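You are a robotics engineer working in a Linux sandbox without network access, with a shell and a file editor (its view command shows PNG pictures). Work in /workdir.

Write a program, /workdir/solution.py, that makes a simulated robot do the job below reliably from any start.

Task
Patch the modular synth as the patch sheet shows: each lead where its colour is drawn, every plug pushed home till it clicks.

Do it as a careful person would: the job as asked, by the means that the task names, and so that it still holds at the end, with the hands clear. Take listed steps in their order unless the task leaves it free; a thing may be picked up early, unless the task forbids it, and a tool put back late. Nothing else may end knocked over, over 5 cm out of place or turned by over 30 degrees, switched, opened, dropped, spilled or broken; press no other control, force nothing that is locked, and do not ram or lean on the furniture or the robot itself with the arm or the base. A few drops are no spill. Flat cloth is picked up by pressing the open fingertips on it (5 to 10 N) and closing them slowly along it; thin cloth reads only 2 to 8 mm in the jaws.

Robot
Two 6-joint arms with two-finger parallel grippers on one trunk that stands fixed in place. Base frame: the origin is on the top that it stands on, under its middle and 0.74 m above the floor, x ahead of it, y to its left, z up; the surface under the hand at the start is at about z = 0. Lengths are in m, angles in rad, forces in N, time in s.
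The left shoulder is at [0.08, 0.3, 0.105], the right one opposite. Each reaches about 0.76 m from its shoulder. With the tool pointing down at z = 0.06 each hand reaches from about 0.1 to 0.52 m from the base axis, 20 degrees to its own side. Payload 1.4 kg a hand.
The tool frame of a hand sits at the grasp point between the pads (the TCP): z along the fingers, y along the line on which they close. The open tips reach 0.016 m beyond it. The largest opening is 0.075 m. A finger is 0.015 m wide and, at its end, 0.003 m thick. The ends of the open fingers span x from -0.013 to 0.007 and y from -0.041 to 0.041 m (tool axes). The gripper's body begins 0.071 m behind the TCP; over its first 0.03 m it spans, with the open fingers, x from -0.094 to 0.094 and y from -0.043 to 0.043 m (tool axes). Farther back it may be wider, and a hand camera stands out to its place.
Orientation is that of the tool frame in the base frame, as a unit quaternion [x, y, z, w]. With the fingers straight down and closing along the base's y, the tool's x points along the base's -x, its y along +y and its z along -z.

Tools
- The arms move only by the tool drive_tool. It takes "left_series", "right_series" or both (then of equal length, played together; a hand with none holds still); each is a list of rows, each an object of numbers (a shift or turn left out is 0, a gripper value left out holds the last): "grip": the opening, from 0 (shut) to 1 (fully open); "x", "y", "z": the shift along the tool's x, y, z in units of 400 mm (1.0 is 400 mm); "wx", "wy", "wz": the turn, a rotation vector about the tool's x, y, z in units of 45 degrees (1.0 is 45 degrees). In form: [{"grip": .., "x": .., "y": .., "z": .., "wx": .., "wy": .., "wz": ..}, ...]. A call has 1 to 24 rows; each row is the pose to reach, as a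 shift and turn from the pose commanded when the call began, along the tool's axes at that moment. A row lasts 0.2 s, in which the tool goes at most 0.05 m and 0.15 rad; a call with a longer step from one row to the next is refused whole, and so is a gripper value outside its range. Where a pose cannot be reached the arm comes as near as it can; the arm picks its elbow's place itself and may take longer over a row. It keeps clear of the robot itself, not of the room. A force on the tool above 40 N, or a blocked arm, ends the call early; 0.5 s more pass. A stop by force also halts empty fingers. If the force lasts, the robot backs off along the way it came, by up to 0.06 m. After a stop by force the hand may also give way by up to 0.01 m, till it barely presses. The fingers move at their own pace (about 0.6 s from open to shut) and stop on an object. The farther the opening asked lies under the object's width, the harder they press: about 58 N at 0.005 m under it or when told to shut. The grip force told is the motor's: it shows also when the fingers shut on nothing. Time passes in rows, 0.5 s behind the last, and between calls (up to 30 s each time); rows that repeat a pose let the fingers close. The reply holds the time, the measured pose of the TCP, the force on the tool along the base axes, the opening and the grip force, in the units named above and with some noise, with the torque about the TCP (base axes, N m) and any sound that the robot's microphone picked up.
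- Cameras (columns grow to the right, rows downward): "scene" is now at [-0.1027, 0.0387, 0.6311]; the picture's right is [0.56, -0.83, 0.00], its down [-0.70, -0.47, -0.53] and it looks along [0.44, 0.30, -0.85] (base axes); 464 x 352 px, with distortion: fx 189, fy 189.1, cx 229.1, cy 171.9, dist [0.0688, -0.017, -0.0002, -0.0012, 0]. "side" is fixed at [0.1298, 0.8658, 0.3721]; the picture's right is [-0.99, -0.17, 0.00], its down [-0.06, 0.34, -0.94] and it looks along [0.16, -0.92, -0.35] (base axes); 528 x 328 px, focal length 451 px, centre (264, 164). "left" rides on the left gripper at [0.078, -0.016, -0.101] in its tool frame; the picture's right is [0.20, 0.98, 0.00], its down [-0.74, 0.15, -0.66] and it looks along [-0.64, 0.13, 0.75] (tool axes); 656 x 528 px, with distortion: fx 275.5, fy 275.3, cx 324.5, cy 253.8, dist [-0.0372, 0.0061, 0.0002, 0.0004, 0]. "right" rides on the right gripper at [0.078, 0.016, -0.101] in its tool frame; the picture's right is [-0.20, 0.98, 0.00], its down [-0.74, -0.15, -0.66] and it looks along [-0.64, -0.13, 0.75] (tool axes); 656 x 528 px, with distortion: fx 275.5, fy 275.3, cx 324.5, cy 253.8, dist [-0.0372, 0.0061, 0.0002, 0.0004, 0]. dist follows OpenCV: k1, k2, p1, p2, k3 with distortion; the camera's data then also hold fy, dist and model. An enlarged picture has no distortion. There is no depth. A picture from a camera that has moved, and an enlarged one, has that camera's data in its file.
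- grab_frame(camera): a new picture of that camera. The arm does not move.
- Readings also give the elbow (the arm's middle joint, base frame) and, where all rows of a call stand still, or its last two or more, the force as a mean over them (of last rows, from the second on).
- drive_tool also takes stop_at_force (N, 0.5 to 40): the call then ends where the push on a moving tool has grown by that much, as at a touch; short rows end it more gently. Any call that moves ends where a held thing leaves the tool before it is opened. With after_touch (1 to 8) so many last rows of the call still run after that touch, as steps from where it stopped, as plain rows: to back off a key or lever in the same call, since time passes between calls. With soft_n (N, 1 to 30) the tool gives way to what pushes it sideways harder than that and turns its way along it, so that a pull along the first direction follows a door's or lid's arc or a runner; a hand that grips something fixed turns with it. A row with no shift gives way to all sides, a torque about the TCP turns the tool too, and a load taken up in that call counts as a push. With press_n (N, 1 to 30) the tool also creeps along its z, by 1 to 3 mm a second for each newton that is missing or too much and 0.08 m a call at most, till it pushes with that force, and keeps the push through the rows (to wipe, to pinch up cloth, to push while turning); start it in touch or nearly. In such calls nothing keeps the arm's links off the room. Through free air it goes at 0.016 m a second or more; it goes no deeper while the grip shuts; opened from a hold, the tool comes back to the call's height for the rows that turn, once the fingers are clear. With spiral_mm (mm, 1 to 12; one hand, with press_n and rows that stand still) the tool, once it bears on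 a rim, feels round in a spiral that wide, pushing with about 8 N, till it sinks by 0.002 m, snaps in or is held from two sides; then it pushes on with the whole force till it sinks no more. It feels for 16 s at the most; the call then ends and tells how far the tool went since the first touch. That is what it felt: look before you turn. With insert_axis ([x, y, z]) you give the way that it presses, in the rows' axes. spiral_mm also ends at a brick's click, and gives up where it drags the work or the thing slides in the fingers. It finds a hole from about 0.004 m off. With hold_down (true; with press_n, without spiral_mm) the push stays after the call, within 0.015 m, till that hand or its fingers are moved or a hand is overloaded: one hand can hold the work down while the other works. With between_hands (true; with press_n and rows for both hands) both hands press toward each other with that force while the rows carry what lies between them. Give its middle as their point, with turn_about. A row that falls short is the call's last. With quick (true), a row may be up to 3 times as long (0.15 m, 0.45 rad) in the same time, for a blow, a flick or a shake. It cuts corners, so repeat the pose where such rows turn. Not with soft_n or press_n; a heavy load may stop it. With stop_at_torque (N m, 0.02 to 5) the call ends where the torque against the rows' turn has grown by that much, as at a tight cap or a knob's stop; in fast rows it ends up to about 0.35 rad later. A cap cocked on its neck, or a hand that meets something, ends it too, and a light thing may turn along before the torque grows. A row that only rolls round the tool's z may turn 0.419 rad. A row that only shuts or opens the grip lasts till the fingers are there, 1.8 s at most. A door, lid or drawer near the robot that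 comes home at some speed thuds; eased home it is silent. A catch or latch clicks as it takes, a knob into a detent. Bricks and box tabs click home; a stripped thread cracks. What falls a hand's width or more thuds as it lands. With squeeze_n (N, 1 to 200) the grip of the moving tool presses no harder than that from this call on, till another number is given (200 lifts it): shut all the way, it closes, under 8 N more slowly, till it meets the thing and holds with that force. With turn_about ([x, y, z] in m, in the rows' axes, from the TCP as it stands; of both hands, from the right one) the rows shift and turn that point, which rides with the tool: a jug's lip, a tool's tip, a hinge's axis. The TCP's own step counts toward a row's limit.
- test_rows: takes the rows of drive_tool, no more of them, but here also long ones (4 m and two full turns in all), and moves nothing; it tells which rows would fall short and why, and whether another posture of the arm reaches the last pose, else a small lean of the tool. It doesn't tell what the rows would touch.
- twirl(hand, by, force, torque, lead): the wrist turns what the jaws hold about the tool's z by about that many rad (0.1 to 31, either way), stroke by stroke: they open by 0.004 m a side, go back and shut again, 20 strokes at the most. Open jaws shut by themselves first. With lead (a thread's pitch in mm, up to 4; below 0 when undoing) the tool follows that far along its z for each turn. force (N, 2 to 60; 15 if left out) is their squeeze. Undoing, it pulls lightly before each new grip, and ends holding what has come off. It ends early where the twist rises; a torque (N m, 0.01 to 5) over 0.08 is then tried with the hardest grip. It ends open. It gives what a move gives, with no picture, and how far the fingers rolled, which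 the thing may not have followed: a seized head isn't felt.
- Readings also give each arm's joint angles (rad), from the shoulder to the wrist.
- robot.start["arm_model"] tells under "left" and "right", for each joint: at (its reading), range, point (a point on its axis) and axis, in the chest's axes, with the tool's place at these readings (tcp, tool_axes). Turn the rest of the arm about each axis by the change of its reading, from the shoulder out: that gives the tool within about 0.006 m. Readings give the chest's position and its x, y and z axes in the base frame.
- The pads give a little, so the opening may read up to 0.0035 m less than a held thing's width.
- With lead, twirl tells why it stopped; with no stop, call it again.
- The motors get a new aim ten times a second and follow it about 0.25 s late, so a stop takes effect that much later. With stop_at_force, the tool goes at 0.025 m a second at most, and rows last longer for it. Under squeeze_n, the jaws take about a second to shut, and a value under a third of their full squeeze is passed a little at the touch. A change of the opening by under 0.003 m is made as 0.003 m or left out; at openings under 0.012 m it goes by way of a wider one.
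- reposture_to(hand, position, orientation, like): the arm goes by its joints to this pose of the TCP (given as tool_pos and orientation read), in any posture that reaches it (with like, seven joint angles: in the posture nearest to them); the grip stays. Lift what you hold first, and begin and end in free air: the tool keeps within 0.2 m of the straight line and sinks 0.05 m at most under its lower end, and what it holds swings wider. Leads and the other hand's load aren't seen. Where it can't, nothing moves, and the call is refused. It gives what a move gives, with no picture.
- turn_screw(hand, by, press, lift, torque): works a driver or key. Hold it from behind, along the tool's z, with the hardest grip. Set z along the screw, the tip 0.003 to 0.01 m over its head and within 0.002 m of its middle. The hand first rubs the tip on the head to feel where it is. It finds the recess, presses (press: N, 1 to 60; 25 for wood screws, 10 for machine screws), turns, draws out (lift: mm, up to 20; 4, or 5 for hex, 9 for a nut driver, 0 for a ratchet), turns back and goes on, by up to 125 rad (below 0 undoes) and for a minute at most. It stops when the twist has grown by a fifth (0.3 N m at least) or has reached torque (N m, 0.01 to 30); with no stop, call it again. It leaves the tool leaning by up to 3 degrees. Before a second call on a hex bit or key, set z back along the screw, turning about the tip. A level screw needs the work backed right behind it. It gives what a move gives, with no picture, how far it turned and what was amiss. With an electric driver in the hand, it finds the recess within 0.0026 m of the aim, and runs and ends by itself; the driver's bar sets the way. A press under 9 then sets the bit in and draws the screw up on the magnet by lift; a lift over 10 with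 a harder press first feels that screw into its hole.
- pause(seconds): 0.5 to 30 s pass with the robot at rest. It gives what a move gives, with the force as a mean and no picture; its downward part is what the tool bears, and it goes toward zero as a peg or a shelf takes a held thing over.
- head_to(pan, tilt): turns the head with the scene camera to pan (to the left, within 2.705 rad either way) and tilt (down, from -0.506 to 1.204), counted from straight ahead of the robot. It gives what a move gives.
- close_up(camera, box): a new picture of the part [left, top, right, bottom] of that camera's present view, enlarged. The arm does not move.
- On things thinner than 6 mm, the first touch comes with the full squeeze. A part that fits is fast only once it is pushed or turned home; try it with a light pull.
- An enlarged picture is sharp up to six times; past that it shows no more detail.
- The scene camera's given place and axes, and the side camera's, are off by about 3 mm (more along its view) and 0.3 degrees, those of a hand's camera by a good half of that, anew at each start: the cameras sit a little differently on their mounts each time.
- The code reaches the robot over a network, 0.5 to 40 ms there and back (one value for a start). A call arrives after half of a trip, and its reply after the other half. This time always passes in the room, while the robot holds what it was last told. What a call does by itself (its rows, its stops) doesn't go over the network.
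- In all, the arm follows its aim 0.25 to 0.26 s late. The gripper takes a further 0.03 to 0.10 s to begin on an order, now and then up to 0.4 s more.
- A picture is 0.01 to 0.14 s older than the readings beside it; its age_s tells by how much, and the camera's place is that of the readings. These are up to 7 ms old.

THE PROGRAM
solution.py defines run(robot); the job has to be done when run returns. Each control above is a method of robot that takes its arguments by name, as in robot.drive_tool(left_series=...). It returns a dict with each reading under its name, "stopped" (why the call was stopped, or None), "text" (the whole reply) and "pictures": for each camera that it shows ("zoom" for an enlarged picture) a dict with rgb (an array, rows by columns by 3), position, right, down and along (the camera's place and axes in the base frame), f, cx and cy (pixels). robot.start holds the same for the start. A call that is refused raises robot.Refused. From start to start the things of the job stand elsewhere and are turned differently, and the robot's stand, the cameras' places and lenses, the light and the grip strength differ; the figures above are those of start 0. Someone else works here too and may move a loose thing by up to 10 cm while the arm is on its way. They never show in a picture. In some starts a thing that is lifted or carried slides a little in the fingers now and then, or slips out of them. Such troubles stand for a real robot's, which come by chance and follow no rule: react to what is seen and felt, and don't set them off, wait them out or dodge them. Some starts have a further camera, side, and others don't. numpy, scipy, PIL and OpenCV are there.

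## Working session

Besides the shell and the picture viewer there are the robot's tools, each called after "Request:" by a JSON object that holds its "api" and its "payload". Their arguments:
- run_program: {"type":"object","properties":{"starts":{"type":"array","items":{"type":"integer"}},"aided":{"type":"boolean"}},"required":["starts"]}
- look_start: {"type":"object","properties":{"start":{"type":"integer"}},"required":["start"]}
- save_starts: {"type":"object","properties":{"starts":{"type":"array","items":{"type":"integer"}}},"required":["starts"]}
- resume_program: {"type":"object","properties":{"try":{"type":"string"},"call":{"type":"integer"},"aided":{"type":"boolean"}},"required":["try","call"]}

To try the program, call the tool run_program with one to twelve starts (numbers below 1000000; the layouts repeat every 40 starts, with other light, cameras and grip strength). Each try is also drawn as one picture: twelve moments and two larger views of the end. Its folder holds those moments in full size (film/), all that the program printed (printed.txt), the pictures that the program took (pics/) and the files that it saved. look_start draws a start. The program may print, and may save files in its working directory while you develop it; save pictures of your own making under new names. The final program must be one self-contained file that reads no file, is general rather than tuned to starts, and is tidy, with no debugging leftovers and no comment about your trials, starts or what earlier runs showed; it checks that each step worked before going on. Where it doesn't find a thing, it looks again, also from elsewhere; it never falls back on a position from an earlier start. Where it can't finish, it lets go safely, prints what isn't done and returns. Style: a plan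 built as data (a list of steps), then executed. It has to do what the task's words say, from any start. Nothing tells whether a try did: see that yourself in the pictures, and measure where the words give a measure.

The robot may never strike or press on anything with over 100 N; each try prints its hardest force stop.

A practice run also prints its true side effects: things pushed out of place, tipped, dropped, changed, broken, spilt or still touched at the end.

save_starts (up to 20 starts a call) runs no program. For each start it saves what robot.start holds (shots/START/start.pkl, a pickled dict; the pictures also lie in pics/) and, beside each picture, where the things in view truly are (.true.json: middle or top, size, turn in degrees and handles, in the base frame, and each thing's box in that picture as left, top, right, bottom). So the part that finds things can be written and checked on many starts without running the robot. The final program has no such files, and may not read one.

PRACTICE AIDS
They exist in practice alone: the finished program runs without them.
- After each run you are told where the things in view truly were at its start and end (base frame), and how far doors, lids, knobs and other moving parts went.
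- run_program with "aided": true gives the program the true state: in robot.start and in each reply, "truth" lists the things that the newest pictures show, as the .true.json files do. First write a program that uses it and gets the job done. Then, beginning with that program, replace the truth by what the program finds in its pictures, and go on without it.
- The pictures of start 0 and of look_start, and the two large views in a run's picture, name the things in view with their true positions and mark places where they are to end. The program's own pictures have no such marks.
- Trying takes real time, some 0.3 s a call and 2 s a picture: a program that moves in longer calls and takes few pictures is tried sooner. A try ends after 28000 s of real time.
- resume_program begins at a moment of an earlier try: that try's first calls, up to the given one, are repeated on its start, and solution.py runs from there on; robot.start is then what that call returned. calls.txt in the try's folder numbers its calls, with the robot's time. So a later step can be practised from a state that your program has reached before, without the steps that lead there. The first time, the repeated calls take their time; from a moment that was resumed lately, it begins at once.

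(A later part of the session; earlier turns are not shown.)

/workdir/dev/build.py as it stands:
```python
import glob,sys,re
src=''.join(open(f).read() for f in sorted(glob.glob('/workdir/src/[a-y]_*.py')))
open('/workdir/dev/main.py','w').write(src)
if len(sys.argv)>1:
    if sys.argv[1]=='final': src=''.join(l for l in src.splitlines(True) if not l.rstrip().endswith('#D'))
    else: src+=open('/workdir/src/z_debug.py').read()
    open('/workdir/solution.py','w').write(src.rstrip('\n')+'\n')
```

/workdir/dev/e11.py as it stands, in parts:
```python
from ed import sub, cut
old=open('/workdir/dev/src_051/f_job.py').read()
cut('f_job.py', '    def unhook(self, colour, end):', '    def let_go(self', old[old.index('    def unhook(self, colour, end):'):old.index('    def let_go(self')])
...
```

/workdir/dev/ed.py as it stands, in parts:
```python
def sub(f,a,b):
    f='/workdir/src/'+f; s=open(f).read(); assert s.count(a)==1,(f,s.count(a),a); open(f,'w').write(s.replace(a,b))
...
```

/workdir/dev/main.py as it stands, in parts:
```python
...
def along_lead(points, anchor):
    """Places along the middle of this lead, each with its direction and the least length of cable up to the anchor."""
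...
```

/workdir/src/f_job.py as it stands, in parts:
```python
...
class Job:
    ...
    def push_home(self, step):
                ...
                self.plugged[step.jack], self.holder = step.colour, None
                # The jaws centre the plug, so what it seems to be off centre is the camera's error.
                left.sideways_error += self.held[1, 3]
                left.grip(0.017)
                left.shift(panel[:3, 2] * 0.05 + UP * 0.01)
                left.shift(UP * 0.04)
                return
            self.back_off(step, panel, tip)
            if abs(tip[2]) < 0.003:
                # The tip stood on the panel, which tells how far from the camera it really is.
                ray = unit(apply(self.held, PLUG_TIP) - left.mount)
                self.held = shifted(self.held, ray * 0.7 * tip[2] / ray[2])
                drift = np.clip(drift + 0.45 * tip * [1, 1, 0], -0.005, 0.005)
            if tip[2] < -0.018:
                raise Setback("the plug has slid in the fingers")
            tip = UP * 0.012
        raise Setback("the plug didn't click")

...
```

```bash
cd /workdir/dev; python3 - <<'E'
from ed import *
sub('f_job.py','            if abs(tip[2]) < 0.003:\n','            if abs(tip[2]) < 0.005:\n')
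E
cat /workdir/src/d_table.py; sed -n 1,60p /workdir/src/a_base.py; cat /workdir/src/b_panel.py
```

```text
# ---------------------------------------------------------------- what lies on the table

class TableMap:
    """The table in front of the robot seen from above, a cell to the millimetre: one layer for each colour."""
    CORNER, SHAPE = np.array([0.07, -0.22]), (490, 800)

    def __init__(self, pictures, panel, plugged):
        self.eye = pictures[0].position
        cells = self.place(np.moveaxis(np.indices(self.SHAPE), 0, -1))
        self.layers = {colour: np.zeros(self.SHAPE, np.float32) for colour in COLOURS}
        inset = np.zeros(self.SHAPE)
        for picture in pictures:
            uv = picture.project(cells)
            margin = np.minimum(uv, picture.size - 1 - uv).min(2)
            better, inset = margin > inset, np.maximum(inset, margin)
            for colour, layer in self.layers.items():
                layer[better] = sample(picture.tint(colour), uv)[better]
        face, *cheeks = [apply(panel, on_panel([(u, v) for u in ends for v in (-66, 70)], 0.004))
                         for ends in ((-154, 154), (-154, -138), (138, 154))]
        hidden = [face] + [np.vstack([cheek, cheek * [1, 1, 0]]) for cheek in cheeks]
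        hidden += [apply(M, np.vstack([BODY, TAPER]) * 1.2) for M in plugged]
        self.open = 1 - filled(self.SHAPE, *[self.shadow(points) for points in hidden])
        for layer in self.layers.values():
            layer *= self.open
            full = np.clip(cv2.blur(layer, (7, 7)).max(), 0.6, 1)
            layer[:] = np.clip((layer / full - 0.45) / 0.3, 0, 1)

    def place(self, cells):
        xy = self.CORNER + np.asarray(cells) * MM
        return np.concatenate([xy, np.full(xy.shape[:-1] + (1,), PLUG_RADIUS)], -1)

    def shadow(self, points):
        """The map's (column, row) that these points cover for the camera."""
        rays = points - self.eye
        xy = self.eye[:2] + rays[..., :2] * (PLUG_RADIUS - self.eye[2]) / rays[..., 2:]
        return ((xy - self.CORNER) / MM)[..., ::-1]

    def plugs(self, colour):
        """Poses of the plugs of this colour, the clearest first."""
        layer, found = self.layers[colour], []
        thick = cv2.blur(layer, (9, 9))
        while thick.max() > 0.55 and len(found) < 12:
            cell = np.array(np.unravel_index(thick.argmax(), self.SHAPE))
            score, M = self.match_plug(layer, cell)
            found.append((score, M))
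            cv2.circle(thick, cell[::-1].tolist(), 6, 0, -1)
            if score > 0.5:
                thick *= 1 - filled(self.SHAPE, self.shadow(apply(M, np.vstack([BODY, TAPER]))))
        plugs = []
        for score, M in sorted(found, key=lambda item: -item[0]):
            middle = apply(M, PLUG_MIDDLE)
            offsets = [apply(inv(other), middle) - PLUG_MIDDLE for _, other in plugs]
            if score > 0.5 and all(norm(d[:2]) > 0.009 or abs(d[2]) > 0.028 for d in offsets):
                plugs.append((score, M))
        self.scores = [round(s, 2) for s, _ in plugs], [round(s, 2) for s, _ in found]  #D
        return [M for _, M in plugs]

    def match_plug(self, layer, cell, n=42, reach=14):
        patch = cv2.getRectSubPix(layer, (2 * (n + reach) + 1,) * 2, cell[::-1].astype(float).tolist())
        best = (-1, None)
        for angle in range(0, 360, 6):
            M = pose(axes(heading(angle), UP), self.place(cell), PLUG_MIDDLE)
            body, tail, core, nose = [filled((2 * n + 1,) * 2, self.shadow(apply(M, part)) - cell[::-1] + n)
                                      for part in (BODY, TAPER, BODY * [0.4, 0.4, 1], rings((2, 4), (12, 4)))]
            tail, nose = tail * (1 - body), nose * (1 - body)
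            rim = cv2.dilate(body, np.ones((7, 7))) * (1 - body) * (1 - tail)
            pattern = sum(weight * part / (part.sum() + 1)
                          for weight, part in ((1.2, body), (-0.4, core), (0.2, tail), (-0.5, rim), (-0.2, nose)))
            _, score, _, (column, row) = cv2.minMaxLoc(cv2.matchTemplate(patch, pattern, cv2.TM_CCORR))
            if score > best[0]:
                best = (score, shifted(M, np.array([row - reach, column - reach, 0]) * MM))
        return best

    def covers(self, upper, lower):
        """Whether one lead lies across the other: then it bridges gaps in that one."""
        lead, top = [(self.layers[colour] > 0.5).astype(np.uint8) for colour in (lower, upper)]
        core = cv2.erode(lead, np.ones((3, 3))) > 0
        bridges = cv2.dilate(top, np.ones((21, 21))) & cv2.dilate(lead, np.ones((31, 31)))

        def pieces(mask):
            return (np.bincount(ndi.label(mask, np.ones((3, 3)))[0][core]) > 10).sum()

        return pieces(lead) > pieces(lead | bridges)

    def middle(self, colour):
        return self.place(ndi.center_of_mass(cv2.erode(self.layers[colour], np.ones((3, 3))) + 1e-9))

    def room(self, colour):
        """For each cell, how far it is from the synth and from leads of other colours."""
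        taken = sum(layer for c, layer in self.layers.items() if c != colour) + (1 - self.open)
        return ndi.distance_transform_edt(taken < 0.5) * MM


def leads_in_space(views):
    """For each colour, the points around the synth's front that have it in all views, of which three must show them.

    A view is a picture with the panel's pose as seen in it; the points go by the first one.
    """
    panel = views[0][1]
    grid = np.moveaxis(np.mgrid[-220:30:3, -240:240:3, 2:152:3], 0, -1).reshape(-1, 50, 3) * MM
    grid += panel[:3, 3] * [1, 1, 0]
    pixels = [(picture, picture.project(apply(seen @ inv(panel), grid))) for picture, seen in views]
    shown = np.array([np.isfinite(sample(picture.grey, uv, np.nan)) for picture, uv in pixels])
    leads = {}
    for colour in COLOURS:
        tints = [sample(cv2.blur(cv2.dilate(picture.tint(colour), np.ones((3, 3))), (3, 3)), uv)
                 for picture, uv in pixels]
        leads[colour] = grid[(np.where(shown, tints, 1).min(0) > 0.5) & (shown.sum(0) >= 3)]
    return leads


def along_lead(points, anchor):
    """Places along the middle of this lead, each with its direction and the least length of cable up to the anchor."""
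    seeds = points[np.unique(np.round(points / 0.008), axis=0, return_index=True)[1]]
    places = np.array([anchor] + [points[norm(points - seed, axis=1) < 0.008].mean(0) for seed in seeds])
    hops = norm(places[:, None] - places, axis=2)
    costs, before = dijkstra(np.where(hops < 0.016, hops + 1e-6, hops ** 2 / 0.004), indices=0,
                             return_predecessors=True)
    lengths = np.zeros(len(places))
    for i in np.argsort(costs)[1:]:
        lengths[i] = lengths[before[i]] + hops[i, before[i]]
    for place, length in zip(places[1:], lengths[1:]):
        near = points[norm(points - place, axis=1) < 0.014]
        spread, directions = np.linalg.eigh(np.cov(near.T, bias=True))
        if len(near) >= 10 and spread[2] > 2 * spread[1]:
            yield place, directions[:, 2], length


"""Patch the modular synth as its patch sheet shows.

A plug lies flat on the table but has to be pushed in along the fingers, so each one changes hands twice:
the left hand picks it up, the right hand holds it by its pin, and the left hand takes it again from behind
and pushes it home. Every approach is steered by the camera of the hand that makes it.
"""
from collections import Counter, namedtuple
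from contextlib import suppress
from itertools import permutations, product

import cv2
import numpy as np
from scipy import ndimage as ndi
from scipy.optimize import least_squares
from scipy.sparse.csgraph import dijkstra
from scipy.spatial import KDTree
from scipy.spatial.transform import Rotation

# ---------------------------------------------------------------- geometry

MM = 1e-3
UP = np.array([0.0, 0.0, 1.0])
inv = np.linalg.inv
norm = np.linalg.norm


def unit(v):
    return np.asarray(v, float) / norm(v)


def rot(vector):
    return cv2.Rodrigues(np.asarray(vector, float))[0]


def rotvec(R):
    return Rotation.from_matrix(R).as_rotvec()


def heading(degrees):
    return np.array([np.cos(np.radians(degrees)), np.sin(np.radians(degrees)), 0.0])


def axes(z, x):
    """The rotation with this z axis whose x axis is nearest to x."""
    z = unit(z)
    x = unit(x - z * np.dot(x, z))
    return np.c_[x, np.cross(z, x), z]


def pose(R, place=(0, 0, 0), point=(0, 0, 0)):
    """The pose with rotation R that has its own `point` at `place`."""
    M = np.eye(4)
    M[:3, :3], M[:3, 3] = R, place - R @ point
    return M


def shifted(M, by):
    return pose(M[:3, :3], M[:3, 3] + by)


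# ---------------------------------------------------------------- the panel and its drawing on the sheet
# Panel frame: origin in the middle of the face, x to the right, y up the slope, z out of it. Layout in mm.

JACKS = {
    "sequencer pitch": (-123, -6), "oscillator pitch": (-67, -6), "filter cutoff": (11, -6),
    "wobbler sine": (67, -6), "sequencer gate": (-101, -42), "oscillator sub": (-69.5, -42),
    "oscillator pulse": (-42.5, -42), "filter in": (-13.5, -42), "filter out": (13.5, -42),
    "wobbler ramp": (56, -42), "output in": (112, -42),
}
MODULES = range(-112, 113, 56)
KNOBS = [(u, 32) for u in MODULES]
SCREWS = [(u + du, v) for u in MODULES for du in (-21, 21) for v in (-61, 61)]
PANEL_SLOPE, PANEL_HEIGHT = 45, 0.0754
JACK_RADIUS = 5.7


def on_panel(uv, height=0.0):
    uv = np.asarray(uv, float) * MM
    return np.concatenate([uv, np.full(uv.shape[:-1] + (1,), height)], -1)


def is_dark(u):
    return (abs(u) > 28) & (abs(u) < 84)


def facing_robot(place, slope):
    """A panel frame at this place that leans back from the robot."""
    up = rot([0, -np.radians(slope), 0])[:, 0]
    return pose(np.c_[[0, -1, 0], up, np.cross([0, -1, 0], up)], place)


def panel_edges():
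    """Rows of (u, v, direction toward the light side, weight) along the edges on the panel."""
    edges = []
    for u in (-84, -28, 28, 84):
        side = 1 if is_dark(u - 1) else -1
        edges += [(u + 0.4 * side, v, side, 0, 1.0) for v in range(-60, 61, 3)]
    for u in range(-136, 137, 3):
        if not is_dark(u - 2) and not is_dark(u + 2):
            edges += [(u, -64, 0, 1, 0.5), (u, 64, 0, -1, 0.5)]
    for (u, v), radius, n in [(c, JACK_RADIUS, 16) for c in JACKS.values()] + [(c, 2.3, 8) for c in SCREWS]:
        side = -1 if is_dark(u) else 1
        for a in np.arange(n) * 2 * np.pi / n:
            edges.append((u + radius * np.cos(a), v + radius * np.sin(a), side * np.cos(a), side * np.sin(a), 1.0))
    return np.array(edges)


def panel_grid(cell, margin=0):
    half_u, half_v = 146 + margin, 70 + margin
    return np.dstack(np.meshgrid(np.arange(-half_u, half_u, cell) + cell / 2,
                                 np.arange(half_v, -half_v, -cell) - cell / 2))


def panel_image(cell, on_paper):
    grid = panel_grid(cell)
    u, v = grid[..., 0], grid[..., 1]
    image = np.where(is_dark(u), 0.15, 1.0)
    image[(abs(u) > 140) | (abs(v) > 64)] = 1.25 if on_paper else 0.15
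    for centre in JACKS.values():
        image[norm(grid - centre, axis=2) < JACK_RADIUS] = 0.7
    for centre in KNOBS:
        image[norm(grid - centre, axis=2) < 9] = 0.35 if on_paper else 0.1
    return image.astype(np.float32)


def search_panel(picture, guess, reach, turns, scales, on_paper=False, cell=2.0):
    """The best match of the panel's pattern within `reach` mm of the guess, and its score."""
    def slopes(image):
        image = cv2.GaussianBlur(image, (0, 0), 1.0)
        return cv2.Sobel(image, -1, 1, 0) / 8, cv2.Sobel(image, -1, 0, 1) / 8

    grey = cv2.GaussianBlur(np.log(picture.grey + 12), (0, 0), 0.8)
    pattern = slopes(panel_image(cell, on_paper))
    weight, n = np.hypot(*pattern), int(reach / cell)
    grid = panel_grid(cell, n * cell)
    best, best_score = guess, -1
    for turn in turns:
        M = guess @ pose(rot(UP * np.radians(turn)))
        for scale in scales:
            seen = slopes(sample(grey, picture.project(apply(M, on_panel(grid * scale))), np.nan))
            strength = np.hypot(*seen) + 0.06
            match = sum(cv2.matchTemplate(np.nan_to_num(s / strength), p, cv2.TM_CCORR) for s, p in zip(seen, pattern))
            match /= cv2.matchTemplate(np.where(np.isnan(strength), 0.15, 1).astype(np.float32), weight, cv2.TM_CCORR)
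            _, score, _, (i, j) = cv2.minMaxLoc(match)
            if score > best_score:
                middle = apply(M, on_panel(np.array([i - n, n - j]) * cell * scale))
                best = pose(M[:3, :3], picture.position + (middle - picture.position) / scale)
                best_score = score
    return best, best_score


def fit_panel(picture, M):
    """The panel's pose refined on its edges, and the share of the edges in view that agree with it."""
    grey = cv2.GaussianBlur(picture.grey, (0, 0), 0.6)
    edges = panel_edges()
    points, normals = on_panel(edges[:, :2]), on_panel(edges[:, 2:4])
    rows = np.arange(len(edges))
    for span in (7, 5, 3, 2, 1.2, 1.0):
        t, dt = np.linspace(-span, span, 41, retstep=True)
        profile = sample(grey, picture.project(apply(M, points[:, None] + normals[:, None] * t[:, None])), np.nan)
        in_view = ~np.isnan(profile).any(1)
        profile = np.nan_to_num(profile)
        rise = np.gradient(ndi.gaussian_filter1d(profile, 0.3 / dt, axis=1, mode="nearest"), axis=1) / dt
        i = np.clip((rise * np.exp(-0.5 * (t / span) ** 2)).argmax(1), 1, 39)
        before, peak, after = rise[rows, i - 1], rise[rows, i], rise[rows, i + 1]
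        contrast = peak / (profile.mean(1) + 20)
        seen = in_view & (peak >= before) & (peak >= after) & (contrast > 0.04)
        offset = t[i] + dt * np.clip(0.5 * (before - after) / np.minimum(before - 2 * peak + after, -1e-6), -1, 1)
        found = points + normals * offset[:, None]
        hit = picture.project(apply(M, found))
        along = picture.project(apply(M, found + 0.3 * np.cross(normals, UP))) - hit
        across = along[:, ::-1] * [1, -1] / (norm(along, axis=1, keepdims=True) + 1e-9) / picture.scale(M[:3, 3])
        trust = seen * edges[:, 4] * np.clip(contrast / 0.15, 0, 1)

        def residuals(M):
            return ((picture.project(apply(M, points)) - hit) * across).sum(1)

        M = solve_pose(M, residuals, lambda e: trust / (1 + (4 * e / span) ** 2) ** 2, [1e3] * 3 + [10] * 3)
    return M, np.sum(seen & (abs(residuals(M)) < 0.4)) / (in_view.sum() + 30)


def read_sheet(picture, panel):
    """{colour: its two jacks} as the sheet behind the synth shows it, or None if it can't be read for sure."""
    above = apply(panel, on_panel((0, 190), -0.02))
    matches = [search_panel(picture, facing_robot(above, slope), 170, (-8, -4, 0, 4, 8),
                            np.arange(0.96, 1.35, 0.05), on_paper=True) for slope in (60, 75)]
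    drawing = max(matches, key=lambda match: match[1])[0]
    grid = panel_grid(0.5, 8)
    uv = picture.project(apply(drawing, on_panel(grid)))
    names, places = list(JACKS), np.array(list(JACKS.values()), float)
    patch, discs, jacks = {}, [], []
    for colour in COLOURS:
        thickness = ndi.distance_transform_edt(sample(picture.tint(colour), uv) > 0.4)
        thickness[(abs(grid[..., 1] + 24) > 32)] = 0
        labels, count = ndi.label(thickness > max(7, 0.75 * thickness.max()))
        found = [grid[labels == k + 1].mean(0) for k in range(count)]
        nearest = [norm(places - disc, axis=1).argmin() for disc in found]
        if count == 2:
            patch[colour] = [names[k] for k in nearest]
            discs += found
            jacks += nearest
        elif count:
            return None
    if len(set(jacks)) < max(len(jacks), 6):
        return None
    H = cv2.findHomography(np.array(discs), places[jacks])[0]
    if H is None or norm(cv2.perspectiveTransform(np.array([discs]), H)[0] - places[jacks], axis=1).max() > 3:
        return None
    return patch
```

```bash
cd /workdir/dev; python3 build.py dev; python3 - <<'E'
from main import *
print(list(along_lead(np.zeros((0,3)),np.array([.3,.2,.1]))))
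print(list(along_lead(np.array([[.3,.2,.05]]),np.array([.3,.2,.1]))))
E
rm -rf src_065; cp -r ../src src_065
```

```text
[]
[]
```

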